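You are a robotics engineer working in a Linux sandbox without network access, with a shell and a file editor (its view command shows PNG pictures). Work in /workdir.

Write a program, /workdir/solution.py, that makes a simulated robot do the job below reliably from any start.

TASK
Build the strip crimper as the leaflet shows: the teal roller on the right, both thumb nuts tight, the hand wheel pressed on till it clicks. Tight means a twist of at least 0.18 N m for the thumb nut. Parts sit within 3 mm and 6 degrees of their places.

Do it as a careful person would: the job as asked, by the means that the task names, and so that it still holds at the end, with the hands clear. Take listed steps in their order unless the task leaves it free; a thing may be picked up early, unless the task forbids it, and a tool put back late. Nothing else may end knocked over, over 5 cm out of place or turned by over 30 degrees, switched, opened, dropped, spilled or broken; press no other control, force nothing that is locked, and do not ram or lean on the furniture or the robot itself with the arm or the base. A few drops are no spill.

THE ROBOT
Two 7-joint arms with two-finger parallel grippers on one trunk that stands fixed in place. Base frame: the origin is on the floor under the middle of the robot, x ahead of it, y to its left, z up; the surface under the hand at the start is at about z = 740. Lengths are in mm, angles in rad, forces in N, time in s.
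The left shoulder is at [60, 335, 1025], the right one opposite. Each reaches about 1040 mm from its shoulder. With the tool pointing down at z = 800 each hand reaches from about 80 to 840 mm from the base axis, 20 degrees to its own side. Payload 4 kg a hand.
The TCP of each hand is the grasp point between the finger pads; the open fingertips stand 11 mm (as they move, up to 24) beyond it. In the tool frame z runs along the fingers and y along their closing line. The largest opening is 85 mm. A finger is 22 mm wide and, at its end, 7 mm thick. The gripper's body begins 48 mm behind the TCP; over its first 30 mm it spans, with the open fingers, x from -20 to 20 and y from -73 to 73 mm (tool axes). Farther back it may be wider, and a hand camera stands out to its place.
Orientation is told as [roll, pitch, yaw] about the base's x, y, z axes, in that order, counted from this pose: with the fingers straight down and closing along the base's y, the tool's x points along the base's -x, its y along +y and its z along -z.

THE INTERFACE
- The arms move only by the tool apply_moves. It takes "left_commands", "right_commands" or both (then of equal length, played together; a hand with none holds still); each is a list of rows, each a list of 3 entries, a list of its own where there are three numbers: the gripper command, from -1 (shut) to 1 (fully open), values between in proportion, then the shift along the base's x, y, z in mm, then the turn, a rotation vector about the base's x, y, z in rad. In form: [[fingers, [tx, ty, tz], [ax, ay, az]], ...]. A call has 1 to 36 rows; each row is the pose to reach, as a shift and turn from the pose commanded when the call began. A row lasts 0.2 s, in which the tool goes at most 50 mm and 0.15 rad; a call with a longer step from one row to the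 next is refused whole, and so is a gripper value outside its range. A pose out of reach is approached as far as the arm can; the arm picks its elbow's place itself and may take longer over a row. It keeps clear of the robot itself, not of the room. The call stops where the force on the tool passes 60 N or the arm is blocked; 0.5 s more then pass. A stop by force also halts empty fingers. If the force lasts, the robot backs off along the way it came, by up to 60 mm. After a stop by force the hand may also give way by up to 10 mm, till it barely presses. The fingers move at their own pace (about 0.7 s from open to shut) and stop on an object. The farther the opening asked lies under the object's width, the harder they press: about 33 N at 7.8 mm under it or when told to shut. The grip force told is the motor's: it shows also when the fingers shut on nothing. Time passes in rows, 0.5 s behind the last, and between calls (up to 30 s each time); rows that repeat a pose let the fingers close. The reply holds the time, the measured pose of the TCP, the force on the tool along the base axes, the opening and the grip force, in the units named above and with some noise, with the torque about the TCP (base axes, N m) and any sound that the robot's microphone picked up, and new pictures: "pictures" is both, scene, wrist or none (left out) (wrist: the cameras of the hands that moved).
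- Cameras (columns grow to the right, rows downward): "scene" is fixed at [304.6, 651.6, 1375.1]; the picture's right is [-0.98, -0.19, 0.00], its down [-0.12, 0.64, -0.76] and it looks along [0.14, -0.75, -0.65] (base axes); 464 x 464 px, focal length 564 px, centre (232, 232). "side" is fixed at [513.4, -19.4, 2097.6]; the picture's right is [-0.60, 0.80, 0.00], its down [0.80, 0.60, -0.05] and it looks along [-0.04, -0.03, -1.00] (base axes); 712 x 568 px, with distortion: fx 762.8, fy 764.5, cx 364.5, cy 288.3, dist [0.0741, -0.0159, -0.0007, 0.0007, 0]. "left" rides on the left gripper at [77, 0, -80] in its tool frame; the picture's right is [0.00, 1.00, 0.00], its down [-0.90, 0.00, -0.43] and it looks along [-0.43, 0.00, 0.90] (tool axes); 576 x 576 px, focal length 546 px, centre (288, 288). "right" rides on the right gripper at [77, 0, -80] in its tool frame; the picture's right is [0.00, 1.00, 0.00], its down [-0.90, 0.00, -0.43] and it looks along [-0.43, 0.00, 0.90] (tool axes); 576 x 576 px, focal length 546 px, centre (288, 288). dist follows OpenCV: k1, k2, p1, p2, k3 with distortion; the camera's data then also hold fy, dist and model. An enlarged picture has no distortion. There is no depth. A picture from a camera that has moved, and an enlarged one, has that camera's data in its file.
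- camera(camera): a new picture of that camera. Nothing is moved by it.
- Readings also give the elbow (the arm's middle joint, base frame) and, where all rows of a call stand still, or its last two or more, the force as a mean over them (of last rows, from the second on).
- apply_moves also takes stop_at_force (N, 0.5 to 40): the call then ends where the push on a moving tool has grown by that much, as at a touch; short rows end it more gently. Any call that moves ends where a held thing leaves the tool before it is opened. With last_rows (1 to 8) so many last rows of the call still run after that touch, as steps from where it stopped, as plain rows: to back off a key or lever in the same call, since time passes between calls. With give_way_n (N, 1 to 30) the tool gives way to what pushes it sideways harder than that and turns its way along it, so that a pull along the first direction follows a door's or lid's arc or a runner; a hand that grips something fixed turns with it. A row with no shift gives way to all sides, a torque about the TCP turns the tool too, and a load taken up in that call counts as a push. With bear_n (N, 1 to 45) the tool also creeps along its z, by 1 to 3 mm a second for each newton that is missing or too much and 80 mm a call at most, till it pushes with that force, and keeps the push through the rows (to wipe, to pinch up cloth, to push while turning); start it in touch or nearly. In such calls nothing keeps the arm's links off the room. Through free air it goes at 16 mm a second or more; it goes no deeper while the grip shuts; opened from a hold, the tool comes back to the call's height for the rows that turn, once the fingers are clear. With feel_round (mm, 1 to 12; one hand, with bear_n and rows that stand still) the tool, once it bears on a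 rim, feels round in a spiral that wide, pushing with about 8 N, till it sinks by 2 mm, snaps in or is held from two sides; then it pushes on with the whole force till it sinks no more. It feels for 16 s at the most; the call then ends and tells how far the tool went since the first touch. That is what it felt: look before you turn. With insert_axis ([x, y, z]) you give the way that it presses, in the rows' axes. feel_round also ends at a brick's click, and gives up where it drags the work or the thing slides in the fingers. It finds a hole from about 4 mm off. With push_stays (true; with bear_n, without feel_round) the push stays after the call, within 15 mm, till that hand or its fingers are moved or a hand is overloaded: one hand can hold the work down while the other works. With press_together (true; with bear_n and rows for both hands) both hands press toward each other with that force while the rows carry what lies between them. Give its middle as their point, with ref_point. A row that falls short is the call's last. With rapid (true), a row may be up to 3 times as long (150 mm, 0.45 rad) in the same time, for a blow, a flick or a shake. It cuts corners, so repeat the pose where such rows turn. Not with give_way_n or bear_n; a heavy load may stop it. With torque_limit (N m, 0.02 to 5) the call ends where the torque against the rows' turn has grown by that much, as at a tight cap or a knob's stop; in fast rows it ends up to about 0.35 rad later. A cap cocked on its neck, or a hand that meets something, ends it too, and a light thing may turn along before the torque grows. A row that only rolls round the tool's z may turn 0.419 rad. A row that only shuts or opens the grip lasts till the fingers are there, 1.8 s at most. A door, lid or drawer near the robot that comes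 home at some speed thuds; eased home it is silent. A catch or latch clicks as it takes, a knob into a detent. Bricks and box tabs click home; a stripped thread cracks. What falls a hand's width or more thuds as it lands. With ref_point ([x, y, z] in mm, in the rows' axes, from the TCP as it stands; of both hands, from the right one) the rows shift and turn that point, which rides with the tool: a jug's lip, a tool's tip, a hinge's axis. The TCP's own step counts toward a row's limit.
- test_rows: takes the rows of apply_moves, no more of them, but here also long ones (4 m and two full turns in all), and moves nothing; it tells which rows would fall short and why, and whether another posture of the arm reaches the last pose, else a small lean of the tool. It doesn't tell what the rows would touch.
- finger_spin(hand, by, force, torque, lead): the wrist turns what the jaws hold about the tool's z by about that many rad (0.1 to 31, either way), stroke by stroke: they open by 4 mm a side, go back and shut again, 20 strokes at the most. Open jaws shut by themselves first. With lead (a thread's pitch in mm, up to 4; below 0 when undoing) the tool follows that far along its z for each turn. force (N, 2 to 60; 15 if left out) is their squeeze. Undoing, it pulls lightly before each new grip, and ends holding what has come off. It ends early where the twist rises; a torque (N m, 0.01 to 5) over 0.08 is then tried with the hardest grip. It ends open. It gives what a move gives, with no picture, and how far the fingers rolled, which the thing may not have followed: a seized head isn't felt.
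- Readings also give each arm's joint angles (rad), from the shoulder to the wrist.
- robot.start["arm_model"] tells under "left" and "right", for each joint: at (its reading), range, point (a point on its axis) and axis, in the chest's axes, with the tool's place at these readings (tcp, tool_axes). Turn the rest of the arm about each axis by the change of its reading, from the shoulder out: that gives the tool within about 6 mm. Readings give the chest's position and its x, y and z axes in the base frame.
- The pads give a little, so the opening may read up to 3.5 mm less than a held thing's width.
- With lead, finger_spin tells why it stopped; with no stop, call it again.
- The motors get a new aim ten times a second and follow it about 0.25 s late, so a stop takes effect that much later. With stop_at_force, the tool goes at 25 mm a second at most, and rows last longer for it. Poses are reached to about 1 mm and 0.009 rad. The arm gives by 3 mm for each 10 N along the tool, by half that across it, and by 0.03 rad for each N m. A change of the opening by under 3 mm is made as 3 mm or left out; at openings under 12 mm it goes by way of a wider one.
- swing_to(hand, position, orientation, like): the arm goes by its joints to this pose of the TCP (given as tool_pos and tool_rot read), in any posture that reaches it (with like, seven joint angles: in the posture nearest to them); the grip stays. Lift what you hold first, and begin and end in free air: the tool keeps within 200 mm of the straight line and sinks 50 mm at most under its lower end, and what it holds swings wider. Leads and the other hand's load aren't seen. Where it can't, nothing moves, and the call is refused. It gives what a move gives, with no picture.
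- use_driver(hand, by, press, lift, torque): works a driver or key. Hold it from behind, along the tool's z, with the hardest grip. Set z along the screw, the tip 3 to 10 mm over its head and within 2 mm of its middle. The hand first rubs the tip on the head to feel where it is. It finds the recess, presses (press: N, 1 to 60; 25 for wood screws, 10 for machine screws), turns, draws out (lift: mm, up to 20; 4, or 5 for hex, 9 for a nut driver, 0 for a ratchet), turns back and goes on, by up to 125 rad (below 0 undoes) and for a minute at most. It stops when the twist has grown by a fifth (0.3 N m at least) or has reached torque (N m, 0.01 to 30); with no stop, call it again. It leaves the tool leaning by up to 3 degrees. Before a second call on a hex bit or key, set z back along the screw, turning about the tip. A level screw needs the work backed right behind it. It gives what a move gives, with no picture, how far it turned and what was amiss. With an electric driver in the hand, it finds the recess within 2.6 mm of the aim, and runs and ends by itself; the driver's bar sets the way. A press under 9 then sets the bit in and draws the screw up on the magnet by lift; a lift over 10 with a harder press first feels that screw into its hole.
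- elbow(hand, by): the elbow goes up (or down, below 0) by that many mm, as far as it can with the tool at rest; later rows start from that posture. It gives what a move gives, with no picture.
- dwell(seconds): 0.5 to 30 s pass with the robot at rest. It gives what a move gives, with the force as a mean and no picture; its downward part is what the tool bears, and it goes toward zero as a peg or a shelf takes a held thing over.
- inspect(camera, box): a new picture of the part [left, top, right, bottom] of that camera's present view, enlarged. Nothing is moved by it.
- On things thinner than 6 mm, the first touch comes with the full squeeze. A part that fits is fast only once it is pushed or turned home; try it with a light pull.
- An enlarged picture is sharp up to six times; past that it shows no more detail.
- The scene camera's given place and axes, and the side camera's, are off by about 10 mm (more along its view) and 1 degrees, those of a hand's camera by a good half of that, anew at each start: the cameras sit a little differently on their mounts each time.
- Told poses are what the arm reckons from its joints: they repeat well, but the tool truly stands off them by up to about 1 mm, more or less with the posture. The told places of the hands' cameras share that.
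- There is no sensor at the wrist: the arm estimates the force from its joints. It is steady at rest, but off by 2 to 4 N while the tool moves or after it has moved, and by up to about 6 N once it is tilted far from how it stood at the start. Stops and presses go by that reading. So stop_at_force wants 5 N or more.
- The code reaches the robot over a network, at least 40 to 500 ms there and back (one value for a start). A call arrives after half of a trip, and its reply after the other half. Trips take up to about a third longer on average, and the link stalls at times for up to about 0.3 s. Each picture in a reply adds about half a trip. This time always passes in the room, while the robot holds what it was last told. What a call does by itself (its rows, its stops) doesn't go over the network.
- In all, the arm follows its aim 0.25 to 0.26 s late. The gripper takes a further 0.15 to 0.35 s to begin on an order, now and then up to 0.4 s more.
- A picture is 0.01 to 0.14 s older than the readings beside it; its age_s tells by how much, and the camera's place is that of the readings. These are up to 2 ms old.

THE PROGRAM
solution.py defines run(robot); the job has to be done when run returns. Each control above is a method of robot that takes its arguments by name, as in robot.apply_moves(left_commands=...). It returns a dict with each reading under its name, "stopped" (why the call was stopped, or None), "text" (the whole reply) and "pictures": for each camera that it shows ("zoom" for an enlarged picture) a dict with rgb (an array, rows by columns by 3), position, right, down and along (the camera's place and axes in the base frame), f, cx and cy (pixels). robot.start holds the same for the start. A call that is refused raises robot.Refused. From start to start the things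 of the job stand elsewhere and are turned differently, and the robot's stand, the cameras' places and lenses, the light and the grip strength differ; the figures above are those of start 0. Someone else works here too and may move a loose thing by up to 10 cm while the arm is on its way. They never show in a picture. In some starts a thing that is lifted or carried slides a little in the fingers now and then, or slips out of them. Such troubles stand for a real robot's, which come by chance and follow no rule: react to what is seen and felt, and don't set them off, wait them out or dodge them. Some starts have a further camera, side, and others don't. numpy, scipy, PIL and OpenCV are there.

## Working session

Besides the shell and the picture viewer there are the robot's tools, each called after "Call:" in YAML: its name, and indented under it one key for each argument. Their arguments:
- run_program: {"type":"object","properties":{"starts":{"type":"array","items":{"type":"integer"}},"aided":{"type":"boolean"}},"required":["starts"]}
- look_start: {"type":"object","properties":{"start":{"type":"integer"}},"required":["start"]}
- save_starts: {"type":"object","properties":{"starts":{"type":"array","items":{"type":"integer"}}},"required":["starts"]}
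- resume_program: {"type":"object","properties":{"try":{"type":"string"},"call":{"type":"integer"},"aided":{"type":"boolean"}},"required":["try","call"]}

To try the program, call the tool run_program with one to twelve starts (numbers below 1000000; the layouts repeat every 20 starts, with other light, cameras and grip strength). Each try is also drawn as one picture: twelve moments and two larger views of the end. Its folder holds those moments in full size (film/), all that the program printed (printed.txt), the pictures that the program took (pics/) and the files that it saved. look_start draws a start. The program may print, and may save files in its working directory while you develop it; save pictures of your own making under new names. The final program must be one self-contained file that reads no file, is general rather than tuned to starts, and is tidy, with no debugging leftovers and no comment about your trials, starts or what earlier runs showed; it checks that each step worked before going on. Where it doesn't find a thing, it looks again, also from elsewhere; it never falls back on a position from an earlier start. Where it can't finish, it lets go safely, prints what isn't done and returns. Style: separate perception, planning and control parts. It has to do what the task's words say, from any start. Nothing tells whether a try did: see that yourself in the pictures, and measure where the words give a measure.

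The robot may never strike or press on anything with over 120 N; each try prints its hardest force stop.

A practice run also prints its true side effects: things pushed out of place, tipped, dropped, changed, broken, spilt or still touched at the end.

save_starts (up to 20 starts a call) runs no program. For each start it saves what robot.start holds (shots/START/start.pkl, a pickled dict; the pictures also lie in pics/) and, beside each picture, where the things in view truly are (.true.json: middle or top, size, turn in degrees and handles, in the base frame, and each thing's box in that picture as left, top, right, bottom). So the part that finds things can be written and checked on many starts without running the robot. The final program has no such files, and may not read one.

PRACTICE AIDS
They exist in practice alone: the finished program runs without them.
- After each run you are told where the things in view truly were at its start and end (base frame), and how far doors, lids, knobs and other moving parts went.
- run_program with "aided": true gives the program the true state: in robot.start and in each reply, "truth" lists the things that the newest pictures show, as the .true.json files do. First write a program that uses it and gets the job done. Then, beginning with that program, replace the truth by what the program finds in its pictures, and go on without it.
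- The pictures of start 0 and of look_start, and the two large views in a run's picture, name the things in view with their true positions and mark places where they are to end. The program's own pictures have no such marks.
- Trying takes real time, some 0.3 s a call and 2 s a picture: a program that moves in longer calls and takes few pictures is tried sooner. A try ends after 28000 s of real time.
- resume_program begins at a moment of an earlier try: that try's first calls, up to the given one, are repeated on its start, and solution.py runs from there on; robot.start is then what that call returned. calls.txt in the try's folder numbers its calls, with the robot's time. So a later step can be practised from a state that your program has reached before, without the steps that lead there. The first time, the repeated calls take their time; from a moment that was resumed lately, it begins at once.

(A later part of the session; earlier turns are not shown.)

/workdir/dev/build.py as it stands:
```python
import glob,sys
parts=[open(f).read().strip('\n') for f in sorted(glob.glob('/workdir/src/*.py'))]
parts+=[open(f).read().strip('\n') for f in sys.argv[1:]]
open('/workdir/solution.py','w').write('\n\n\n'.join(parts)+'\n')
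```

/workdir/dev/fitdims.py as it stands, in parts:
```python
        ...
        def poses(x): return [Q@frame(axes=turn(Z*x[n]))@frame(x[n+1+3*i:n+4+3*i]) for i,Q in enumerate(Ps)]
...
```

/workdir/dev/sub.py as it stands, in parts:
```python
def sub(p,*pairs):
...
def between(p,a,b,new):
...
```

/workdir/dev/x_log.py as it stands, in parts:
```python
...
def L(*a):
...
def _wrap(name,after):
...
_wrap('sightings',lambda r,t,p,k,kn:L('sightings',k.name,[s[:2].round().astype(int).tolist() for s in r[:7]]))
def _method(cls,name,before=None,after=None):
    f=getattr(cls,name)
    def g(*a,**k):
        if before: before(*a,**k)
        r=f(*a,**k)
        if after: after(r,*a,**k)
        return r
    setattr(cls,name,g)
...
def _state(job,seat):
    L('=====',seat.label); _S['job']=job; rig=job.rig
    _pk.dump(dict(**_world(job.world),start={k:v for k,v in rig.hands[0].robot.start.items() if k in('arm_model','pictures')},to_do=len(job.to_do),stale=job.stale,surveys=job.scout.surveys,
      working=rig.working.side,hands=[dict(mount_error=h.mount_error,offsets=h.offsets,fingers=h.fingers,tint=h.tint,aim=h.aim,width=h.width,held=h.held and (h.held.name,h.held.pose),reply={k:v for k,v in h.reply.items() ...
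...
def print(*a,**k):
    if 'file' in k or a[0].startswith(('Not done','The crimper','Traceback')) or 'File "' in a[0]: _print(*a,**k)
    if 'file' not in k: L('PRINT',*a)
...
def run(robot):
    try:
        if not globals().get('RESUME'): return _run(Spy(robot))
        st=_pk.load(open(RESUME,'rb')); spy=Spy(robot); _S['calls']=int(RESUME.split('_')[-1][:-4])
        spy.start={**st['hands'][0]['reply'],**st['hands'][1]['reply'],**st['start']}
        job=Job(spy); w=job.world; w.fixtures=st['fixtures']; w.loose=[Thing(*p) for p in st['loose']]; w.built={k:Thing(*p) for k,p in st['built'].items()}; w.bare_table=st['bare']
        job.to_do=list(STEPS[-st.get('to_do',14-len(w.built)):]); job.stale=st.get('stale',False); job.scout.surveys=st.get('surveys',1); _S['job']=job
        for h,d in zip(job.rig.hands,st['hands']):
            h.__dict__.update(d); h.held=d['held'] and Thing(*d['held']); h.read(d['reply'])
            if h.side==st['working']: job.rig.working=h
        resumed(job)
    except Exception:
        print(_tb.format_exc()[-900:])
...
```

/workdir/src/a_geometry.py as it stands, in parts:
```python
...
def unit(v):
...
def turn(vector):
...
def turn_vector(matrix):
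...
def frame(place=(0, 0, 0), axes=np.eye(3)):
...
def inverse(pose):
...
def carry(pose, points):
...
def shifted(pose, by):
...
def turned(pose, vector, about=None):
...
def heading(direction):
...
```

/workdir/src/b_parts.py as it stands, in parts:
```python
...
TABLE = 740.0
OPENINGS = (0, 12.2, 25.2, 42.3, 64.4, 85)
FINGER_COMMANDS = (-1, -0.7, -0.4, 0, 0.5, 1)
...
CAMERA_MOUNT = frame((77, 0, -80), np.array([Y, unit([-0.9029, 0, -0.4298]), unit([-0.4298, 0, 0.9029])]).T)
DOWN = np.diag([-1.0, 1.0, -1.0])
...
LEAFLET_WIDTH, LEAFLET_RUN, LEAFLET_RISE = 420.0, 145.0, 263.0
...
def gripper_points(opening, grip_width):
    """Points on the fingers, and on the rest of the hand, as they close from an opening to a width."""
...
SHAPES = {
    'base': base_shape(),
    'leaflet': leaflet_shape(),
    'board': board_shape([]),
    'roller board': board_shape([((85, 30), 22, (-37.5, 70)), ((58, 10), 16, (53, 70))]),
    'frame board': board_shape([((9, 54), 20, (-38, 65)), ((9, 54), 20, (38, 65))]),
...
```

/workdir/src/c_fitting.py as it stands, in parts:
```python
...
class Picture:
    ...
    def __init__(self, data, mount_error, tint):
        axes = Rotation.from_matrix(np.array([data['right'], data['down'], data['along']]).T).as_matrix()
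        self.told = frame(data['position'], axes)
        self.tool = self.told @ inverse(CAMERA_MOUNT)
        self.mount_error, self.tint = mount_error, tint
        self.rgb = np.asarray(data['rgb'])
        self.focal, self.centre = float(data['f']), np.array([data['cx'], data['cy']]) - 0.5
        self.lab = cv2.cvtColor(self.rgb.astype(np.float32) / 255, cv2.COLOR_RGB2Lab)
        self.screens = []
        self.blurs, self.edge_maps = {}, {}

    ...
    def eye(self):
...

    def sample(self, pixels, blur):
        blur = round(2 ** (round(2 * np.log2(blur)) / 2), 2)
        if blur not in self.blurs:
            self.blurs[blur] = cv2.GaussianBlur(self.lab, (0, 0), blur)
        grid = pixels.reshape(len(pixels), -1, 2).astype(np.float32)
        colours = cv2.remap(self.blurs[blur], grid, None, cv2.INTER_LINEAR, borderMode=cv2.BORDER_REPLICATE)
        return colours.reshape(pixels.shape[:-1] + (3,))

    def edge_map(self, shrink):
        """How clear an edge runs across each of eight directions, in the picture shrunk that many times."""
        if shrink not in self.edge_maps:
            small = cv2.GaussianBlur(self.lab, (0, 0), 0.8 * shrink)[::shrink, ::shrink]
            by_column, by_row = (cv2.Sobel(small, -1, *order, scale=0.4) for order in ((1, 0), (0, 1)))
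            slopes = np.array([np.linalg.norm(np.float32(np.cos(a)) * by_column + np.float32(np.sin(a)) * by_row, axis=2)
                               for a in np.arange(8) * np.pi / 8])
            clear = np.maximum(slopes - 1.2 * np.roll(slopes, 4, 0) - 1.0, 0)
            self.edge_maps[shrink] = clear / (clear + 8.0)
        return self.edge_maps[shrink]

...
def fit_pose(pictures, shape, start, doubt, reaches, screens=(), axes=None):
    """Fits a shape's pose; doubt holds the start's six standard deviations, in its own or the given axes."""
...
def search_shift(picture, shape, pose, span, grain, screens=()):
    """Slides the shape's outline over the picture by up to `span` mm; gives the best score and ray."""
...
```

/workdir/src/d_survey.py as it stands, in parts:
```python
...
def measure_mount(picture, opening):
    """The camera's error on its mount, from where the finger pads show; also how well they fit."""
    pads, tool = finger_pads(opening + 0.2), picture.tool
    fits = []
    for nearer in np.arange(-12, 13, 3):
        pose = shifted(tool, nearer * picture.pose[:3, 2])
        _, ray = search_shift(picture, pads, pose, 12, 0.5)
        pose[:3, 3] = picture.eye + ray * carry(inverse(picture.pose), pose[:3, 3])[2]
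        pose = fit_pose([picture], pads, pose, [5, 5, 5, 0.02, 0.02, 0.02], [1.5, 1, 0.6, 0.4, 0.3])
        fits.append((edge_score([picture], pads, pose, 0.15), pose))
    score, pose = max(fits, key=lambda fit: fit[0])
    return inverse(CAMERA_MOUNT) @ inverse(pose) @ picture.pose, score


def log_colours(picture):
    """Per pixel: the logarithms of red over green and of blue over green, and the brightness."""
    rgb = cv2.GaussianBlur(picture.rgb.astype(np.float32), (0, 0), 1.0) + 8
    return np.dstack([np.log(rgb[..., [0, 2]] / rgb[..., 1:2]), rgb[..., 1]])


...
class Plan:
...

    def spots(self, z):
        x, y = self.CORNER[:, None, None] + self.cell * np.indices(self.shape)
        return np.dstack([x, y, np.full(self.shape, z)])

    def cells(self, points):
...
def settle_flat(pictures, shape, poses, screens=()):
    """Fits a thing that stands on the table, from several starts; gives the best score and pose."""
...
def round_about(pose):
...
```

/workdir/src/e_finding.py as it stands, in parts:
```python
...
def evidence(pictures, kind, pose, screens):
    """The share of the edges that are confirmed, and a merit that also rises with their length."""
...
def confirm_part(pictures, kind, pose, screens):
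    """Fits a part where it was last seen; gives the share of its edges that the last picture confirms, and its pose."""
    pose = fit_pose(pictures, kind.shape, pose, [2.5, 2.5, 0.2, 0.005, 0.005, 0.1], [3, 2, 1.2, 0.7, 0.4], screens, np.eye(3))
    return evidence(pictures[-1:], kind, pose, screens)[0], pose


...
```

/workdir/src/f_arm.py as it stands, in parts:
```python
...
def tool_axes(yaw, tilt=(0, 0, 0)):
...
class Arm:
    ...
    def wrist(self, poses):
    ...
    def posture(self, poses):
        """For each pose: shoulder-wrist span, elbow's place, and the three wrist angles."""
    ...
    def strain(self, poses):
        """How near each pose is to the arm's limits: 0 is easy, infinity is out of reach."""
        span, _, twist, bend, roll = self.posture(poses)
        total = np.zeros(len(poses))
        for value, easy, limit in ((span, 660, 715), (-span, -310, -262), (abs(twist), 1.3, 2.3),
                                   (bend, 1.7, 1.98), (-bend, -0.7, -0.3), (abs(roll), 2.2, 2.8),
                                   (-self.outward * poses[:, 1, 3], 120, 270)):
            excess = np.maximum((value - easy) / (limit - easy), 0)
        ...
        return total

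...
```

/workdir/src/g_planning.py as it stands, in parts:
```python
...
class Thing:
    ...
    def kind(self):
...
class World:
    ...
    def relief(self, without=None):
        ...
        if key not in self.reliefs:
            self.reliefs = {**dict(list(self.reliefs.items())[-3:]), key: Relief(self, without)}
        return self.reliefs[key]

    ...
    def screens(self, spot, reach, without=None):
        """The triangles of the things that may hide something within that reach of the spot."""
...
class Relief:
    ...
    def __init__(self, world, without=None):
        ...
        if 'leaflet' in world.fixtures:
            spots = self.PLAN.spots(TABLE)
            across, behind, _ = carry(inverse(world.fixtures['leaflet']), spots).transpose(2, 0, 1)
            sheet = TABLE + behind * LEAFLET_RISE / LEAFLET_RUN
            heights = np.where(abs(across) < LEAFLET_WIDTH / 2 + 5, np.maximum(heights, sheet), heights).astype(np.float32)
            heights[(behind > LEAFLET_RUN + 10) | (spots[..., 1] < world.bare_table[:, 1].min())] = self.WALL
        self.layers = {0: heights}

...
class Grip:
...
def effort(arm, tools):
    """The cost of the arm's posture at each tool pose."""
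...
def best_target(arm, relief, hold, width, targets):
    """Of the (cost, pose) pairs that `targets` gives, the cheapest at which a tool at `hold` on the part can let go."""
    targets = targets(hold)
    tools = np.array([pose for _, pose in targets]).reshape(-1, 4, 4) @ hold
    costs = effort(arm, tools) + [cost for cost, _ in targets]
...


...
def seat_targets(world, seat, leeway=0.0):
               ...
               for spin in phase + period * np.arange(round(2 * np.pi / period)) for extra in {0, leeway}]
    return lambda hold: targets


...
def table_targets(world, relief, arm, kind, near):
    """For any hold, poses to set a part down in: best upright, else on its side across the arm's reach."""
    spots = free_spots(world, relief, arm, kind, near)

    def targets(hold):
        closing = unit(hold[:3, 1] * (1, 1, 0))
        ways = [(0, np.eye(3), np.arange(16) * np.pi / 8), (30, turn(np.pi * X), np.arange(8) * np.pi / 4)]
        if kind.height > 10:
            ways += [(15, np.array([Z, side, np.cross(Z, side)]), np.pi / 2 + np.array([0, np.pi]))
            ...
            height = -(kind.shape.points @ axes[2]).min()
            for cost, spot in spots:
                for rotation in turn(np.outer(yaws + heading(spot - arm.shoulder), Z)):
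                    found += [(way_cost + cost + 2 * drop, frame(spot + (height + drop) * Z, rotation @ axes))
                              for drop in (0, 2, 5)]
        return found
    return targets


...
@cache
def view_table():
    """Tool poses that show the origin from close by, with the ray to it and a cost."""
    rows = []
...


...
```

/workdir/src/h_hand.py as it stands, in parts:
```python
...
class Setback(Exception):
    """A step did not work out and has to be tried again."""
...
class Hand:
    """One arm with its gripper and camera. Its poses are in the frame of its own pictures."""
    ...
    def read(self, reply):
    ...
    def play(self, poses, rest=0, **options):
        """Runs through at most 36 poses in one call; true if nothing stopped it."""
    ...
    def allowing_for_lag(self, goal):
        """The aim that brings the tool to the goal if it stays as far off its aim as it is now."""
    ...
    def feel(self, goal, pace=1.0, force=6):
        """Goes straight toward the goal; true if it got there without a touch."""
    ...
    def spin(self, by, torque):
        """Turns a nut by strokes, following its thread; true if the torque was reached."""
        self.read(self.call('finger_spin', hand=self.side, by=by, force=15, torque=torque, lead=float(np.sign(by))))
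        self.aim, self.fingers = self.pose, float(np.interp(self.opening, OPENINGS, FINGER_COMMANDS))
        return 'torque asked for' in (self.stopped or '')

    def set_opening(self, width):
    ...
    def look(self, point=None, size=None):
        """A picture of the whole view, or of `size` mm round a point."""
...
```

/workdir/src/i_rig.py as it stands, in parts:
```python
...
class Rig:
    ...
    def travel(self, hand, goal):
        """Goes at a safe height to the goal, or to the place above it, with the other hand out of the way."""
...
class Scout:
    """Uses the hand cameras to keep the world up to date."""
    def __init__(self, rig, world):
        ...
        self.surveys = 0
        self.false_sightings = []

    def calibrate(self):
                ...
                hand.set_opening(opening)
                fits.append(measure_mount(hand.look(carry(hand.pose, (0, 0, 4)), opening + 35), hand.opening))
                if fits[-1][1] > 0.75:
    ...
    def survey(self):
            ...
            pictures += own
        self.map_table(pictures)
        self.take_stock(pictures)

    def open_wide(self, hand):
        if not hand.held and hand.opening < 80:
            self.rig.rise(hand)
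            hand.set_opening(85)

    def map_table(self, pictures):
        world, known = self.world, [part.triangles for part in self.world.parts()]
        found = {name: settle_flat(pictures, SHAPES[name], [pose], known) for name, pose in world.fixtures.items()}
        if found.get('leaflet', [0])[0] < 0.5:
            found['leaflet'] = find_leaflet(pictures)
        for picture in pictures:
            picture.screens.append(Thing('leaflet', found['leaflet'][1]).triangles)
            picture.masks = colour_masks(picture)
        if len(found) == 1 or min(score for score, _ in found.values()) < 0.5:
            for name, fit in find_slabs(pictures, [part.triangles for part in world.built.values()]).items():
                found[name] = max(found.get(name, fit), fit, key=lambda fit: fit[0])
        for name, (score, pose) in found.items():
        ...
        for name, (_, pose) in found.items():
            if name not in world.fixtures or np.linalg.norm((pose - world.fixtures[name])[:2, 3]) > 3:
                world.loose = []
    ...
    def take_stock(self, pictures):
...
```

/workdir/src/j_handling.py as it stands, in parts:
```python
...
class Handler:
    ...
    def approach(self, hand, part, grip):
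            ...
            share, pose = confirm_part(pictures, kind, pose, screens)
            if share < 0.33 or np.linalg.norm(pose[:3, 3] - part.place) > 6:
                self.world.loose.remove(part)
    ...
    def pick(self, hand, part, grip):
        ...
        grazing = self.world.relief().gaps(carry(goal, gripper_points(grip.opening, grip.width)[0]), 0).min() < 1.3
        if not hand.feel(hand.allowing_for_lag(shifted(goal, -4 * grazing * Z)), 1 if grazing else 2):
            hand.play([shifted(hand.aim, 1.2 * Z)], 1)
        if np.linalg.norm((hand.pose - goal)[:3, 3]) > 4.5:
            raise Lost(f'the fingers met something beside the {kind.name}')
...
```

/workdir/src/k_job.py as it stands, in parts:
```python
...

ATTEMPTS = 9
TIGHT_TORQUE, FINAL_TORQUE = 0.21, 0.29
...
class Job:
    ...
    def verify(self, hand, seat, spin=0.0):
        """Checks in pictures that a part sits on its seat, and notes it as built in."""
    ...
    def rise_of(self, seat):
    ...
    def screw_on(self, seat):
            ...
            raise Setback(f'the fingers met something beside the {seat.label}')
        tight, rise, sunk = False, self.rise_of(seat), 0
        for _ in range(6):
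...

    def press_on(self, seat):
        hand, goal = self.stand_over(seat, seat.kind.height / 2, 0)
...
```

```bash
cd /workdir; cat dev/sub.py; cat > dev/e1.py <<'E'
from sub import *
sub('src/c_fitting.py',
("        self.lab = cv2.cvtColor(self.rgb.astype(np.float32) / 255, cv2.COLOR_RGB2Lab)\n",""),
("""    def sample(self, pixels, blur):
""","""    def blurred_lab(self, blur):
        return cv2.GaussianBlur(cv2.cvtColor(self.rgb.astype(np.float32) / 255, cv2.COLOR_RGB2Lab), (0, 0), blur)

    def sample(self, pixels, blur):
"""),
("cv2.GaussianBlur(self.lab, (0, 0), blur)\n","self.blurred_lab(blur)\n"),
("cv2.GaussianBlur(self.lab, (0, 0), 0.8 * shrink)[::shrink, ::shrink]","self.blurred_lab(0.8 * shrink)[::shrink, ::shrink]"))
sub('src/d_survey.py',
("[5, 5, 5, 0.02, 0.02, 0.02]","[5, 5, 5, 0.01, 0.01, 0.01]"),
("""def log_colours(picture):""",'''def refine_mount(pictures, shape, pose, screens):
    """Turns a camera about the fingertips until its pictures from several sides agree on a fixture's place."""
    error, fingers = pictures[0].mount_error, 5 * Z
    hinges = np.array([Y, np.cross(Y, unit(fingers - CAMERA_MOUNT[:3, 3]))])
    for _ in range(2):
        fits = [settle_flat([picture], shape, round_about(pose), screens) for picture in pictures]
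        rows = []
        for picture, (_, seen) in zip(pictures, fits):
            ray = seen[:3, 3] - picture.eye
            moves = np.cross(hinges @ picture.tool[:3, :3].T, seen[:3, 3] - carry(picture.tool, fingers))
            rows.append(np.c_[np.eye(2), (np.outer(moves[:, 2] / ray[2], ray) - moves)[:, :2].T])
        solution, misfit = np.linalg.lstsq(np.vstack(rows), np.ravel([seen[:2, 3] for _, seen in fits]), rcond=None)[:2]
        if min(score for score, _ in fits) < 0.35 or misfit.sum() > 2.5:
            return False
        error[:] = inverse(CAMERA_MOUNT) @ turned(CAMERA_MOUNT @ error, solution[2:] @ hinges, fingers)
    return True


def log_colours(picture):'''),
("""    def spots(self, z):
        x, y = self.CORNER[:, None, None] + self.cell * np.indices(self.shape)
        return np.dstack([x, y, np.full(self.shape, z)])
""","""    def lines(self):
        \"\"\"The cells' x as a column and their y as a row.\"\"\"
        return [np.float32(corner + self.cell * index)
                for corner, index in zip(self.CORNER, np.indices(self.shape, sparse=True))]

    def spots(self, z):
        return np.dstack(np.broadcast_arrays(*self.lines(), float(z)))
"""))
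sub('src/e_finding.py',
("""    pose = fit_pose(pictures, kind.shape, pose, [2.5, 2.5, 0.2, 0.005, 0.005, 0.1], [3, 2, 1.2, 0.7, 0.4], screens, np.eye(3))
    return evidence(pictures[-1:], kind, pose, screens)[0], pose
""","""    last, fits = pictures[-1], []
    _, ray = search_shift(last, kind.shape, pose, 9, 0.7, screens)
    for place in (pose[:3, 3], last.eye + ray * (pose[2, 3] - last.eye[2]) / ray[2]):
        fit = fit_pose(pictures, kind.shape, frame(place, pose[:3, :3]), [2.5, 2.5, 0.2, 0.005, 0.005, 0.1],
                       [3, 2, 1.2, 0.7, 0.4], screens, np.eye(3))
        fits.append((evidence([last], kind, fit, screens)[0], fit))
    return max(fits, key=lambda fit: fit[0])
"""))
sub('src/f_arm.py',
("""        total = np.zeros(len(poses))
""","""        across = np.maximum(*(-self.outward * y for y in (poses[:, 1, 3], self.wrist(poses)[:, 1])))
        total = np.zeros(len(poses))
"""),
("""(abs(roll), 2.2, 2.8),
                                   (-self.outward * poses[:, 1, 3], 120, 270)):""","""(abs(roll), 2.2, 2.8), (across, 120, 255)):"""))
sub('src/g_planning.py',
("""            spots = self.PLAN.spots(TABLE)
            across, behind, _ = carry(inverse(world.fixtures['leaflet']), spots).transpose(2, 0, 1)
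            sheet = TABLE + behind * LEAFLET_RISE / LEAFLET_RUN
            heights = np.where(abs(across) < LEAFLET_WIDTH / 2 + 5, np.maximum(heights, sheet), heights).astype(np.float32)
            heights[(behind > LEAFLET_RUN + 10) | (spots[..., 1] < world.bare_table[:, 1].min())] = self.WALL
""","""            x, y = self.PLAN.lines()
            across, behind = (row[0] * x + row[1] * y + row[3] for row in np.float32(inverse(world.fixtures['leaflet'])[:2]))
            sheet = TABLE + behind * LEAFLET_RISE / LEAFLET_RUN
            heights = np.where(abs(across) < LEAFLET_WIDTH / 2 + 5, np.maximum(heights, sheet), heights)
            heights[(behind > LEAFLET_RUN + 10) | (y < world.bare_table[:, 1].min())] = self.WALL
"""),
("[-3:]), key: Relief","[-2:]), key: Relief"),
("    targets = targets(hold)\n","    targets = targets(hold, width)\n"),
("    return lambda hold: targets","    return lambda hold, width: targets"),
("""    def targets(hold):
        closing = unit(hold[:3, 1] * (1, 1, 0))
        ways = [(0, np.eye(3), np.arange(16) * np.pi / 8), (30, turn(np.pi * X), np.arange(8) * np.pi / 4)]
""","""    def targets(hold, width):
        closing, fingers = unit(hold[:3, 1] * (1, 1, 0)), carry(hold, gripper_points(width + 7, width)[0])
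        yaws = np.arange(16) * np.pi / 8
        ways = [(0, np.eye(3), yaws), (30, turn(np.pi * X), yaws[::2]), (45, DOWN @ hold[:3, :3].T, yaws[::2])]
"""),
("""            for cost, spot in spots:
                for rotation in turn(np.outer(yaws + heading(spot - arm.shoulder), Z)):
                    found += [(way_cost + cost + 2 * drop, frame(spot + (height + drop) * Z, rotation @ axes))
                              for drop in (0, 2, 5)]
""","""            drop = max(0, 0.4 - (fingers @ axes[2]).min() - height)
            found += [(way_cost + cost + 2.5 * drop, frame(spot + (height + drop) * Z, rotation @ axes)) for cost, spot in spots
                      for rotation in turn(np.outer(yaws + heading(spot - arm.shoulder), Z))]
"""),
("best upright, else on its side across the arm's reach.","best upright, else on its side, upside down or as it is held."),
("""@cache
def view_table():""",'''def thirds_of_a_turn(arm, spot):
    """Three poses of the tool pointing down at that spot, evenly spread round its axis."""
    tools = np.array([frame(spot, tool_axes(yaw)) for yaw in np.arange(24) * np.pi / 12])
    tools = tools[effort(arm, tools).reshape(3, 8).sum(0).argmin()::8]
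    return tools[abs(arm.posture(tools)[4] - arm.posture(frame(spot, DOWN)[None])[4]).argsort()]


@cache
def view_table():'''))
sub('src/h_hand.py',
('''"""Turns a nut by strokes, following its thread; true if the torque was reached."""''','''"""Turns a nut by strokes, following its thread; gives the turns made and whether the torque was reached."""'''),
("return 'torque asked for' in (self.stopped or '')","return self.reply['fingers rolled'] / (2 * np.pi), 'torque asked for' in (self.stopped or '')"))
sub('src/i_rig.py',
("opening + 35), hand.opening))","opening + 50), hand.opening))"),
("""        self.map_table(pictures)
        self.take_stock(pictures)
""","""        self.map_table(pictures)
        for hand in sorted(self.unaligned, key=lambda hand: hand is not self.rig.working):
            self.align_camera(hand)
            self.map_table(pictures)
        self.take_stock(pictures)

    def align_camera(self, hand):
        \"\"\"Refines the camera's mount by looking down at a nearby fixture from three sides.\"\"\"
        world = self.world
        for name in sorted(('roller board', 'frame board', 'base'),
                           key=lambda name: np.linalg.norm(world.fixtures[name][:3, 3] - hand.arm.shoulder))[:2]:
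            pose, pictures = world.fixtures[name], []
            for tool in thirds_of_a_turn(hand.arm, np.r_[pose[:2, 3], TABLE + 280]):
                self.rig.travel(hand, tool)
                pictures.append(hand.look())
            if refine_mount(pictures, SHAPES[name], pose, world.screens(pose[:3, 3], 120)):
                break
        self.unaligned.remove(hand)
"""),
("""        self.false_sightings = []
""","""        self.unaligned = list(rig.hands)
        self.false_sightings = []
"""),
("[:2, 3]) > 3:","[:2, 3]) > 8:"))
sub('src/j_handling.py',
("np.linalg.norm(pose[:3, 3] - part.place) > 6:","np.linalg.norm(pose[:3, 3] - part.place) > 8:"),
("""        if not hand.feel(hand.allowing_for_lag(shifted(goal, -4 * grazing * Z)), 1 if grazing else 2):
            hand.play([shifted(hand.aim, 1.2 * Z)], 1)
""","""        aim = hand.allowing_for_lag(goal)
        if not hand.feel(shifted(aim, -4 * grazing * Z), 1 if grazing else 2):
            hand.play([shifted(hand.aim, 1.2 * Z)], 1)
        elif grazing:
            hand.play([aim], 1)
"""))
between('src/k_job.py',"        tight, rise, sunk = False","    def press_on",'''        tight, rise, turns = False, self.rise_of(seat), 0
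        for _ in range(6):
            more, tight = hand.spin(2 * np.pi * np.clip(rise + 2 - turns, 1, 4), TIGHT_TORQUE)
            turns += more
            if tight or turns > rise + 3:
                break
            hand.feel(shifted(hand.aim, ((goal - hand.aim)[2, 3] - min(turns, rise)) * Z))
        if tight and turns < rise - 3.5:  # it binds before it is down
            hand.spin(-5, FINAL_TORQUE)
            tight = False
        elif tight:
            hand.spin(1, FINAL_TORQUE)
        hand.set_opening(36)
        self.verify(hand, seat)
        if not tight or self.rise_of(seat) > 3.2:
            raise Setback(f'the {seat.label} is not screwed tight')

''')
sub('src/k_job.py',("ATTEMPTS = 9","ATTEMPTS = 12"))
sub('dev/x_log.py',("a[0].startswith(('Not done','The crimper','Traceback')) or 'File \"' in a[0]","str(a[0]).startswith(('Not done','The crimper','Traceback','giving')) or 'File \"' in str(a[0])"),
("def _method(cls","_wrap('refine_mount',lambda r,t,p,*a:L('refined',r,p[0].mount_error[:3,3].round(1),np.degrees(turn_vector(p[0].mount_error[:3,:3]))))\n_wrap('settle_flat',lambda r,t,p,*a:len(p)==1 and L('  flat %.2f'%r[0],r[1][:2,3].round(2)))\ndef _method(cls"),
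("    L('=====',seat.label);","    import resource; L('=====',seat.label,'rss',resource.getrusage(resource.RUSAGE_SELF).ru_maxrss//1024);"),
("job.scout.surveys=st.get('surveys',1);","job.scout.surveys=st.get('surveys',1); job.scout.unaligned=[];"))
E
cd dev; python - <<'E'
import os; os.chdir('/workdir'); import sys; sys.path.insert(0,'dev'); exec(open('dev/e1.py').read())
E
python t21.py
```

```text
def sub(p,*pairs):
    p='/workdir/'+p; s=open(p).read()
    for a,b in pairs:
        assert a in s,(p,a)
        s=s.replace(a,b)
    open(p,'w').write(s)
def between(p,a,b,new):
    p='/workdir/'+p; s=open(p).read()
    i=s.index(a); j=s.index(b,i) if b else len(s)
    open(p,'w').write(s[:i]+new+s[j:])
start 10 10 t 0.0
lib 81 81 t 1.1
pics 96 96 t 1.2Traceback (most recent call last):
  File "/workdir/dev/t21.py", line 7, in <module>
    w=World(); sc=Scout(None,w); sc.map_table(P); rss('map')
                  ~~~~~^^^^^^^^
  File "/workdir/src/i_rig.py", line 63, in __init__
    self.unaligned = list(rig.hands)
                          ^^^^^^^^^
AttributeError: 'NoneType' object has no attribute 'hands'
```

```bash
cd /workdir; python - <<'E'
import sys; sys.path.insert(0,'dev')
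from sub import *
sub('src/g_planning.py',("tools[abs(arm.posture(tools)[4] - arm.posture(frame(spot, DOWN)[None])[4]).argsort()]","tools[arm.posture(tools)[4].argsort()]"))
sub('dev/t21.py',("Scout(None,w)","Scout(type('R',(),dict(hands=[])),w)"))
E
cat > dev/x_drop.py <<'E'
# practice only: lets go of carried parts now and then, to exercise the recovery
_rng=None; _DROPS=dict(n=0,last={}); DROP_P=0.3; DROP_MAX=5
_follow=Hand.follow
def _dropping(hand,poses,rest=2):
    global _rng
    if _rng is None: _rng=np.random.default_rng(int(abs(hand.robot.start['left_tool_pos'][0]*10+hand.mount_error[0,3]*1000)))
    poses=list(poses)
    if hand.held and len(poses)>=5 and _DROPS['n']<DROP_MAX and not _DROPS['last'].get(hand.held.name) and _rng.random()<DROP_P/2:
        k=int(_rng.integers(2,len(poses)-1)); _DROPS['n']+=1; _DROPS['last'][hand.held.name]=1
        _follow(hand,poses[:k],0)
        hand.fingers=float(np.interp(hand.width+9,OPENINGS,FINGER_COMMANDS)); hand.play(poses[k:k+3],1)
        L('DROPPED',hand.held.name,'at',carry(hand.pose,hand.held.place).round())
        raise Setback('test drop')
    return _follow(hand,poses,rest)
Hand.follow=_dropping
E
cd dev; python t21.py; cd ..; python dev/build.py dev/x_log.py dev/x_drop.py
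```

```text
start 10 10 t 0.0
lib 81 81 t 0.9
pics 97 97 t 0.9
map 230 230 t 18.2
teal roller 267 268 t 19.6
plate 290 291 t 21.2
guide 300 300 t 22.2
guide 329 329 t 23.4
wheel 334 334 t 24.3
yellow roller 339 339 t 25.0
nut 339 339 t 25.5
nut 339 339 t 25.9
[array([512.677, 196.396, 747.   ]), array([512.199, 158.8  , 747.   ])]
end 344 344 t 26.2
```

Call:
run_program:
  starts: [21,33,26,28,23,32,34,35]
  aided: true

```text
start 21: the program ran to its end; ended at 3450 s after 2147 calls; force stops 0; side effects: none; picture: runs/016_start21/film.png
truly, at the start (base frame, mm): crimper base middle [385.0, 16.0, 775.0], turned -122.0 degrees; axle pin middle [470.0, 340.0, 772.0], turned -90.0 degrees; thick washer middle [470.0, 246.0, 758.0], turned -90.0 degrees; spacer middle [604.0, -264.0, 753.0], turned -10.0 degrees; slotted strip guide middle [330.0, 330.0, 767.0], turned -90.0 degrees; axle pin middle [470.0, 295.0, 772.0], turned -90.0 degrees; thick washer middle [470.0, 208.0, 758.0], turned -90.0 degrees; spacer middle [395.0, -215.0, 761.0], turned -90.0 degrees; slotted strip guide middle [242.0, -28.0, 759.0], turned 170.0 degrees; short fluted roller middle [584.0, 362.0, 751.0], turned 58.0 degrees; necked fluted roller middle [412.0, 212.0, 771.0], turned -47.0 degrees; top plate middle [465.0, -230.0, 762.0], turned -90.0 degrees; thumb nut middle [242.0, -87.0, 746.0], turned 129.0 degrees; thumb nut middle [233.0, -159.0, 746.0], turned 172.0 degrees; hand wheel middle [355.0, -288.0, 759.0], turned -90.0 degrees; board of rollers middle [400.0, 280.0, 751.0], turned -90.0 degrees
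truly, at the end (base frame, mm): crimper base middle [385.0, 17.0, 775.0], turned -122.0 degrees; axle pin middle [376.0, 2.0, 773.0], turned -171.0 degrees; thick washer middle [394.0, 32.0, 766.0], turned -77.0 degrees; spacer middle [355.0, -32.0, 777.0], turned 79.0 degrees; slotted strip guide middle [355.0, 36.0, 768.0], turned -122.0 degrees; axle pin middle [394.0, 32.0, 773.0], turned 178.0 degrees; thick washer middle [375.0, 2.0, 766.0], turned -93.0 degrees; spacer middle [416.0, 66.0, 777.0], turned -124.0 degrees; slotted strip guide middle [415.0, -2.0, 768.0], turned -122.0 degrees; short fluted roller middle [394.0, 31.0, 779.0], turned -45.0 degrees; necked fluted roller middle [376.0, 2.0, 791.0], turned -135.0 degrees; top plate middle [385.0, 17.0, 793.0], turned -122.0 degrees; thumb nut middle [416.0, 66.0, 802.0], turned 131.0 degrees; thumb nut middle [233.0, -159.0, 746.0], turned 172.0 degrees; hand wheel middle [355.0, -288.0, 759.0], turned -90.0 degrees; board of rollers middle [400.0, 280.0, 751.0], turned -90.0 degrees
giving up on the right thumb nut
Not done: right thumb nut, hand wheel

start 33: the program ran to its end; ended at 1154 s after 776 calls; force stops 0; side effects: none; picture: runs/016_start33/film.png
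truly, at the start (base frame, mm): crimper base middle [482.0, -46.0, 775.0], turned -101.0 degrees; axle pin middle [574.0, 231.0, 772.0], turned -92.0 degrees; thick washer middle [570.0, 138.0, 758.0], turned -92.0 degrees; spacer middle [684.0, -365.0, 753.0], turned 94.0 degrees; slotted strip guide middle [433.0, 227.0, 767.0], turned -92.0 degrees; axle pin middle [572.0, 186.0, 772.0], turned -92.0 degrees; thick washer middle [569.0, 100.0, 758.0], turned -92.0 degrees; spacer middle [495.0, -315.0, 761.0], turned -90.0 degrees; slotted strip guide middle [356.0, 154.0, 746.0], turned -95.0 degrees; short fluted roller middle [461.0, 357.0, 751.0], turned -48.0 degrees; necked fluted roller middle [523.0, 117.0, 771.0], turned 176.0 degrees; top plate middle [565.0, -330.0, 762.0], turned -90.0 degrees; thumb nut middle [382.0, -283.0, 750.0], turned 145.0 degrees; thumb nut middle [430.0, -324.0, 754.0], turned -90.0 degrees; hand wheel middle [455.0, -388.0, 759.0], turned -90.0 degrees; board of rollers middle [501.0, 174.0, 751.0], turned -92.0 degrees
truly, at the end (base frame, mm): crimper base middle [482.0, -46.0, 775.0], turned -101.0 degrees; axle pin middle [485.0, -28.0, 773.0], turned -119.0 degrees; thick washer middle [494.0, -52.0, 766.0], turned 178.0 degrees; spacer middle [684.0, -365.0, 753.0], turned 94.0 degrees; slotted strip guide middle [433.0, 226.0, 767.0], turned -92.0 degrees; axle pin middle [478.0, -63.0, 773.0], turned -16.0 degrees; thick washer middle [485.0, -29.0, 766.0], turned -89.0 degrees; spacer middle [495.0, -315.0, 761.0], turned -90.0 degrees; slotted strip guide middle [356.0, 154.0, 746.0], turned -95.0 degrees; short fluted roller middle [461.0, 357.0, 751.0], turned -48.0 degrees; necked fluted roller middle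 [523.0, 117.0, 771.0], turned 176.0 degrees; top plate middle [565.0, -330.0, 762.0], turned -90.0 degrees; thumb nut middle [382.0, -283.0, 750.0], turned 145.0 degrees; thumb nut middle [430.0, -324.0, 754.0], turned -90.0 degrees; hand wheel middle [455.0, -388.0, 759.0], turned -90.0 degrees; board of rollers middle [501.0, 174.0, 751.0], turned -92.0 degrees
giving up on the right washer
giving up on the way out
Not done: right washer, yellow roller, teal roller, far strip guide, near strip guide, left spacer, right spacer, top plate, left thumb nut, right thumb nut, hand wheel

start 26: the program ran to its end; ended at 2355 s after 1171 calls; force stops 0; side effects: none; picture: runs/016_start26/film.png
truly, at the start (base frame, mm): crimper base middle [485.0, -177.0, 775.0], turned -86.0 degrees; axle pin middle [524.0, 139.0, 772.0], turned -93.0 degrees; thick washer middle [519.0, 45.0, 758.0], turned -93.0 degrees; spacer middle [289.0, -273.0, 753.0], turned 174.0 degrees; slotted strip guide middle [384.0, 137.0, 767.0], turned -93.0 degrees; axle pin middle [522.0, 94.0, 772.0], turned -93.0 degrees; thick washer middle [517.0, 7.0, 758.0], turned -93.0 degrees; spacer middle [445.0, -415.0, 761.0], turned -90.0 degrees; slotted strip guide middle [292.0, 82.0, 759.0], turned -61.0 degrees; short fluted roller middle [499.0, 191.0, 756.0], turned 142.0 degrees; necked fluted roller middle [453.0, 1.0, 771.0], turned -66.0 degrees; top plate middle [515.0, -430.0, 762.0], turned -90.0 degrees; thumb nut middle [285.0, -320.0, 746.0], turned 17.0 degrees; thumb nut middle [314.0, -400.0, 746.0], turned 127.0 degrees; hand wheel middle [405.0, -488.0, 759.0], turned -90.0 degrees; board of frame parts middle [450.0, -430.0, 750.0], turned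 -90.0 degrees
truly, at the end (base frame, mm): crimper base middle [485.0, -177.0, 775.0], turned -86.0 degrees; axle pin middle [486.0, -194.0, 773.0], turned -131.0 degrees; thick washer middle [486.0, -194.0, 766.0], turned 56.0 degrees; spacer middle [489.0, -235.0, 777.0], turned 119.0 degrees; slotted strip guide middle [449.0, -180.0, 768.0], turned -86.0 degrees; axle pin middle [484.0, -160.0, 773.0], turned -118.0 degrees; thick washer middle [484.0, -160.0, 766.0], turned -58.0 degrees; spacer middle [481.0, -120.0, 777.0], turned -11.0 degrees; slotted strip guide middle [521.0, -175.0, 768.0], turned -86.0 degrees; short fluted roller middle [484.0, -160.0, 779.0], turned -9.0 degrees; necked fluted roller middle [486.0, -195.0, 791.0], turned -23.0 degrees; top plate middle [485.0, -177.0, 793.0], turned -86.0 degrees; thumb nut middle [481.0, -119.0, 802.0], turned -13.0 degrees; thumb nut middle [443.0, -372.0, 754.0], turned 12.0 degrees; hand wheel middle [405.0, -488.0, 759.0], turned -90.0 degrees; board of frame parts middle [450.0, -430.0, 750.0], turned -90.0 degrees
giving up on the right thumb nut
Not done: right thumb nut, hand wheel

start 28: the program ran to its end; ended at 1295 s after 866 calls; force stops 0; side effects: none; picture: runs/016_start28/film.png
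truly, at the start (base frame, mm): crimper base middle [462.0, -10.0, 775.0], turned -68.0 degrees; axle pin middle [511.0, 288.0, 772.0], turned -90.0 degrees; thick washer middle [511.0, 194.0, 758.0], turned -90.0 degrees; spacer middle [577.0, -361.0, 748.0], turned -88.0 degrees; slotted strip guide middle [371.0, 280.0, 767.0], turned -90.0 degrees; axle pin middle [511.0, 243.0, 772.0], turned -90.0 degrees; thick washer middle [510.0, 156.0, 758.0], turned -90.0 degrees; spacer middle [445.0, -265.0, 761.0], turned -90.0 degrees; slotted strip guide middle [625.0, 218.0, 759.0], turned 59.0 degrees; short fluted roller middle [515.0, 386.0, 751.0], turned -64.0 degrees; necked fluted roller middle [434.0, 284.0, 771.0], turned -168.0 degrees; top plate middle [515.0, -280.0, 762.0], turned -90.0 degrees; thumb nut middle [287.0, -147.0, 746.0], turned -18.0 degrees; thumb nut middle [303.0, -201.0, 746.0], turned 71.0 degrees; hand wheel middle [302.0, -347.0, 751.0], turned -156.0 degrees; board of frame parts middle [450.0, -280.0, 750.0], turned -90.0 degrees
truly, at the end (base frame, mm): crimper base middle [462.0, -10.0, 775.0], turned -68.0 degrees; axle pin middle [601.0, 164.0, 744.0], turned -132.0 degrees; thick washer middle [511.0, 194.0, 758.0], turned -90.0 degrees; spacer middle [577.0, -361.0, 748.0], turned -88.0 degrees; slotted strip guide middle [371.0, 280.0, 767.0], turned -90.0 degrees; axle pin middle [455.0, 6.0, 773.0], turned -114.0 degrees; thick washer middle [533.0, 156.0, 750.0], turned -91.0 degrees; spacer middle [445.0, -265.0, 761.0], turned -90.0 degrees; slotted strip guide middle [625.0, 218.0, 759.0], turned 59.0 degrees; short fluted roller middle [515.0, 386.0, 751.0], turned -64.0 degrees; necked fluted roller middle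 [434.0, 284.0, 771.0], turned -168.0 degrees; top plate middle [515.0, -280.0, 762.0], turned -90.0 degrees; thumb nut middle [287.0, -147.0, 746.0], turned -18.0 degrees; thumb nut middle [303.0, -201.0, 746.0], turned 71.0 degrees; hand wheel middle [302.0, -347.0, 751.0], turned -156.0 degrees; board of frame parts middle [450.0, -280.0, 750.0], turned -90.0 degrees
giving up on the right axle pin
Not done: right axle pin, left washer, right washer, yellow roller, teal roller, far strip guide, near strip guide, left spacer, right spacer, top plate, left thumb nut, right thumb nut, hand wheel

start 23: the program ran to its end; ended at 2085 s after 1068 calls; force stops 0; side effects: none; picture: runs/016_start23/film.png
truly, at the start (base frame, mm): crimper base middle [486.0, -63.0, 775.0], turned -94.0 degrees; axle pin middle [502.0, 247.0, 772.0], turned -100.0 degrees; thick washer middle [485.0, 155.0, 758.0], turned -100.0 degrees; spacer middle [323.0, -326.0, 748.0], turned -82.0 degrees; slotted strip guide middle [362.0, 262.0, 767.0], turned -100.0 degrees; axle pin middle [494.0, 203.0, 772.0], turned -100.0 degrees; thick washer middle [479.0, 117.0, 758.0], turned -100.0 degrees; spacer middle [445.0, -303.0, 761.0], turned -83.0 degrees; slotted strip guide middle [597.0, 278.0, 759.0], turned 46.0 degrees; short fluted roller middle [403.0, 275.0, 759.0], turned 171.0 degrees; necked fluted roller middle [408.0, 112.0, 771.0], turned 20.0 degrees; top plate middle [517.0, -310.0, 762.0], turned -83.0 degrees; thumb nut middle [296.0, -153.0, 746.0], turned 172.0 degrees; thumb nut middle [290.0, -369.0, 746.0], turned -170.0 degrees; hand wheel middle [414.0, -381.0, 759.0], turned -83.0 degrees; board of frame parts middle [452.0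, -318.0, 750.0], turned -83.0 degrees
truly, at the end (base frame, mm): crimper base middle [486.0, -63.0, 775.0], turned -94.0 degrees; axle pin middle [485.0, -80.0, 773.0], turned -134.0 degrees; thick washer middle [485.0, -80.0, 766.0], turned -74.0 degrees; spacer middle [482.0, -120.0, 777.0], turned -148.0 degrees; slotted strip guide middle [450.0, -60.0, 768.0], turned -94.0 degrees; axle pin middle [488.0, -45.0, 773.0], turned -134.0 degrees; thick washer middle [488.0, -46.0, 766.0], turned -58.0 degrees; spacer middle [491.0, -5.0, 777.0], turned -27.0 degrees; short fluted roller middle [488.0, -46.0, 779.0], turned 112.0 degrees; necked fluted roller middle [485.0, -80.0, 791.0], turned -108.0 degrees; top plate middle [487.0, -63.0, 793.0], turned -94.0 degrees; thumb nut middle [491.0, -5.0, 802.0], turned 172.0 degrees; thumb nut middle [479.0, -199.0, 746.0], turned -27.0 degrees; hand wheel middle [414.0, -381.0, 759.0], turned -83.0 degrees; board of frame parts middle [452.0, -318.0, 750.0], turned -83.0 degrees; board of rollers middle [422.0, 200.0, 751.0], turned -100.0 degrees
giving up on the right thumb nut
Not done: right thumb nut, hand wheel

start 32: the program ran to its end; ended at 1155 s after 684 calls; force stops 0; side effects: none; picture: runs/016_start32/film.png
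truly, at the start (base frame, mm): crimper base middle [478.0, 16.0, 775.0], turned -87.0 degrees; axle pin middle [513.0, 324.0, 772.0], turned -92.0 degrees; thick washer middle [509.0, 230.0, 758.0], turned -92.0 degrees; spacer middle [285.0, -17.0, 753.0], turned -78.0 degrees; slotted strip guide middle [373.0, 319.0, 767.0], turned -92.0 degrees; axle pin middle [511.0, 279.0, 772.0], turned -92.0 degrees; thick washer middle [508.0, 192.0, 758.0], turned -92.0 degrees; spacer middle [445.0, -215.0, 761.0], turned -90.0 degrees; slotted strip guide middle [288.0, 297.0, 759.0], turned 52.0 degrees; short fluted roller middle [439.0, 419.0, 751.0], turned 5.0 degrees; necked fluted roller middle [424.0, 202.0, 771.0], turned 4.0 degrees; top plate middle [515.0, -230.0, 762.0], turned -90.0 degrees; thumb nut middle [286.0, -71.0, 746.0], turned 101.0 degrees; thumb nut middle [380.0, -224.0, 754.0], turned -90.0 degrees; hand wheel middle [405.0, -288.0, 759.0], turned -90.0 degrees; board of frame parts middle [450.0, -230.0, 750.0], turned -90.0 degrees
truly, at the end (base frame, mm): crimper base middle [478.0, 16.0, 775.0], turned -87.0 degrees; axle pin middle [478.0, 34.0, 773.0], turned -135.0 degrees; thick washer middle [502.0, 80.0, 766.0], turned -74.0 degrees; spacer middle [285.0, -17.0, 753.0], turned -78.0 degrees; slotted strip guide middle [372.0, 319.0, 767.0], turned -92.0 degrees; axle pin middle [479.0, -1.0, 773.0], turned -165.0 degrees; thick washer middle [478.0, 33.0, 766.0], turned -45.0 degrees; spacer middle [445.0, -215.0, 761.0], turned -90.0 degrees; slotted strip guide middle [288.0, 297.0, 759.0], turned 52.0 degrees; short fluted roller middle [439.0, 419.0, 751.0], turned 5.0 degrees; necked fluted roller middle [424.0, 202.0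, 771.0], turned 4.0 degrees; top plate middle [515.0, -230.0, 762.0], turned -90.0 degrees; thumb nut middle [286.0, -71.0, 746.0], turned 101.0 degrees; thumb nut middle [380.0, -224.0, 754.0], turned -90.0 degrees; hand wheel middle [405.0, -288.0, 759.0], turned -90.0 degrees; board of rollers middle [440.0, 267.0, 751.0], turned -92.0 degrees
giving up on the right washer
Not done: right washer, yellow roller, teal roller, far strip guide, near strip guide, left spacer, right spacer, top plate, left thumb nut, right thumb nut, hand wheel

start 34: the program ran to its end; ended at 1319 s after 811 calls; force stops 0; side effects: none; picture: runs/016_start34/film.png
truly, at the start (base frame, mm): crimper base middle [570.0, -23.0, 775.0], turned -80.0 degrees; axle pin middle [624.0, 270.0, 772.0], turned -91.0 degrees; thick washer middle [622.0, 176.0, 758.0], turned -91.0 degrees; spacer middle [505.0, -413.0, 753.0], turned 79.0 degrees; slotted strip guide middle [484.0, 263.0, 767.0], turned -91.0 degrees; axle pin middle [623.0, 225.0, 772.0], turned -91.0 degrees; thick washer middle [622.0, 138.0, 758.0], turned -91.0 degrees; spacer middle [545.0, -265.0, 761.0], turned -90.0 degrees; slotted strip guide middle [409.0, 244.0, 759.0], turned -97.0 degrees; short fluted roller middle [558.0, 379.0, 751.0], turned -110.0 degrees; necked fluted roller middle [558.0, 145.0, 771.0], turned 30.0 degrees; top plate middle [615.0, -280.0, 762.0], turned -90.0 degrees; thumb nut middle [390.0, -213.0, 746.0], turned 102.0 degrees; thumb nut middle [480.0, -274.0, 754.0], turned -90.0 degrees; hand wheel middle [505.0, -338.0, 759.0], turned -90.0 degrees; board of frame parts middle [550.0, -280.0, 750.0], turned -90.0 degrees
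truly, at the end (base frame, mm): crimper base middle [570.0, -23.0, 775.0], turned -80.0 degrees; axle pin middle [567.0, -5.0, 773.0], turned -155.0 degrees; thick washer middle [622.0, 177.0, 758.0], turned -91.0 degrees; spacer middle [505.0, -413.0, 753.0], turned 79.0 degrees; slotted strip guide middle [484.0, 263.0, 767.0], turned -91.0 degrees; axle pin middle [584.0, 19.0, 768.0], turned 170.0 degrees; thick washer middle [621.0, 139.0, 758.0], turned -91.0 degrees; spacer middle [545.0, -265.0, 761.0], turned -90.0 degrees; slotted strip guide middle [409.0, 244.0, 759.0], turned -97.0 degrees; short fluted roller middle [558.0, 379.0, 751.0], turned -110.0 degrees; necked fluted roller middle [558.0, 145.0, 771.0], turned 30.0 degrees; top plate middle [615.0, -280.0, 762.0], turned -90.0 degrees; thumb nut middle [390.0, -213.0, 746.0], turned 102.0 degrees; thumb nut middle [480.0, -274.0, 754.0], turned -90.0 degrees; hand wheel middle [505.0, -338.0, 759.0], turned -90.0 degrees; board of frame parts middle [550.0, -280.0, 750.0], turned -90.0 degrees
giving up on the right axle pin
Not done: right axle pin, left washer, right washer, yellow roller, teal roller, far strip guide, near strip guide, left spacer, right spacer, top plate, left thumb nut, right thumb nut, hand wheel

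start 35: the program ran to its end; ended at 1042 s after 606 calls; force stops 0; side effects: none; picture: runs/016_start35/film.png
truly, at the start (base frame, mm): crimper base middle [471.0, -55.0, 775.0], turned -128.0 degrees; axle pin middle [523.0, 254.0, 772.0], turned -78.0 degrees; thick washer middle [542.0, 162.0, 758.0], turned -78.0 degrees; spacer middle [404.0, -482.0, 753.0], turned -16.0 degrees; slotted strip guide middle [387.0, 216.0, 767.0], turned -78.0 degrees; axle pin middle [532.0, 210.0, 772.0], turned -78.0 degrees; thick washer middle [549.0, 125.0, 758.0], turned -78.0 degrees; spacer middle [445.0, -315.0, 761.0], turned -90.0 degrees; slotted strip guide middle [359.0, 294.0, 746.0], turned -20.0 degrees; short fluted roller middle [436.0, 230.0, 759.0], turned 5.0 degrees; necked fluted roller middle [469.0, 86.0, 771.0], turned -153.0 degrees; top plate middle [515.0, -330.0, 762.0], turned -90.0 degrees; thumb nut middle [320.0, -247.0, 746.0], turned -56.0 degrees; thumb nut middle [294.0, -307.0, 746.0], turned 155.0 degrees; hand wheel middle [305.0, -384.0, 751.0], turned -50.0 degrees; board of rollers middle [466.0, 181.0, 751.0], turned -78.0 degrees
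truly, at the end (base frame, mm): crimper base middle [471.0, -55.0, 775.0], turned -128.0 degrees; axle pin middle [460.0, -69.0, 773.0], turned -162.0 degrees; thick washer middle [460.0, -69.0, 766.0], turned -102.0 degrees; spacer middle [541.0, -190.0, 753.0], turned -27.0 degrees; slotted strip guide middle [499.0, -77.0, 768.0], turned -128.0 degrees; axle pin middle [481.0, -42.0, 773.0], turned -103.0 degrees; thick washer middle [481.0, -42.0, 766.0], turned -88.0 degrees; spacer middle [462.0, -405.0, 756.0], turned 65.0 degrees; slotted strip guide middle [442.0, -33.0, 768.0], turned 52.0 degrees; short fluted roller middle [482.0, -42.0, 779.0], turned -103.0 degrees; necked fluted roller middle [460.0, -69.0, 791.0], turned 116.0 degrees; top plate middle [515.0, -330.0, 762.0], turned -90.0 degrees; thumb nut middle [320.0, -247.0, 746.0], turned -56.0 degrees; thumb nut middle [294.0, -307.0, 746.0], turned 155.0 degrees; hand wheel middle [305.0, -384.0, 751.0], turned -50.0 degrees; board of frame parts middle [450.0, -330.0, 750.0], turned -90.0 degrees
giving up on the left spacer
Not done: left spacer, right spacer, top plate, left thumb nut, right thumb nut, hand wheel
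```

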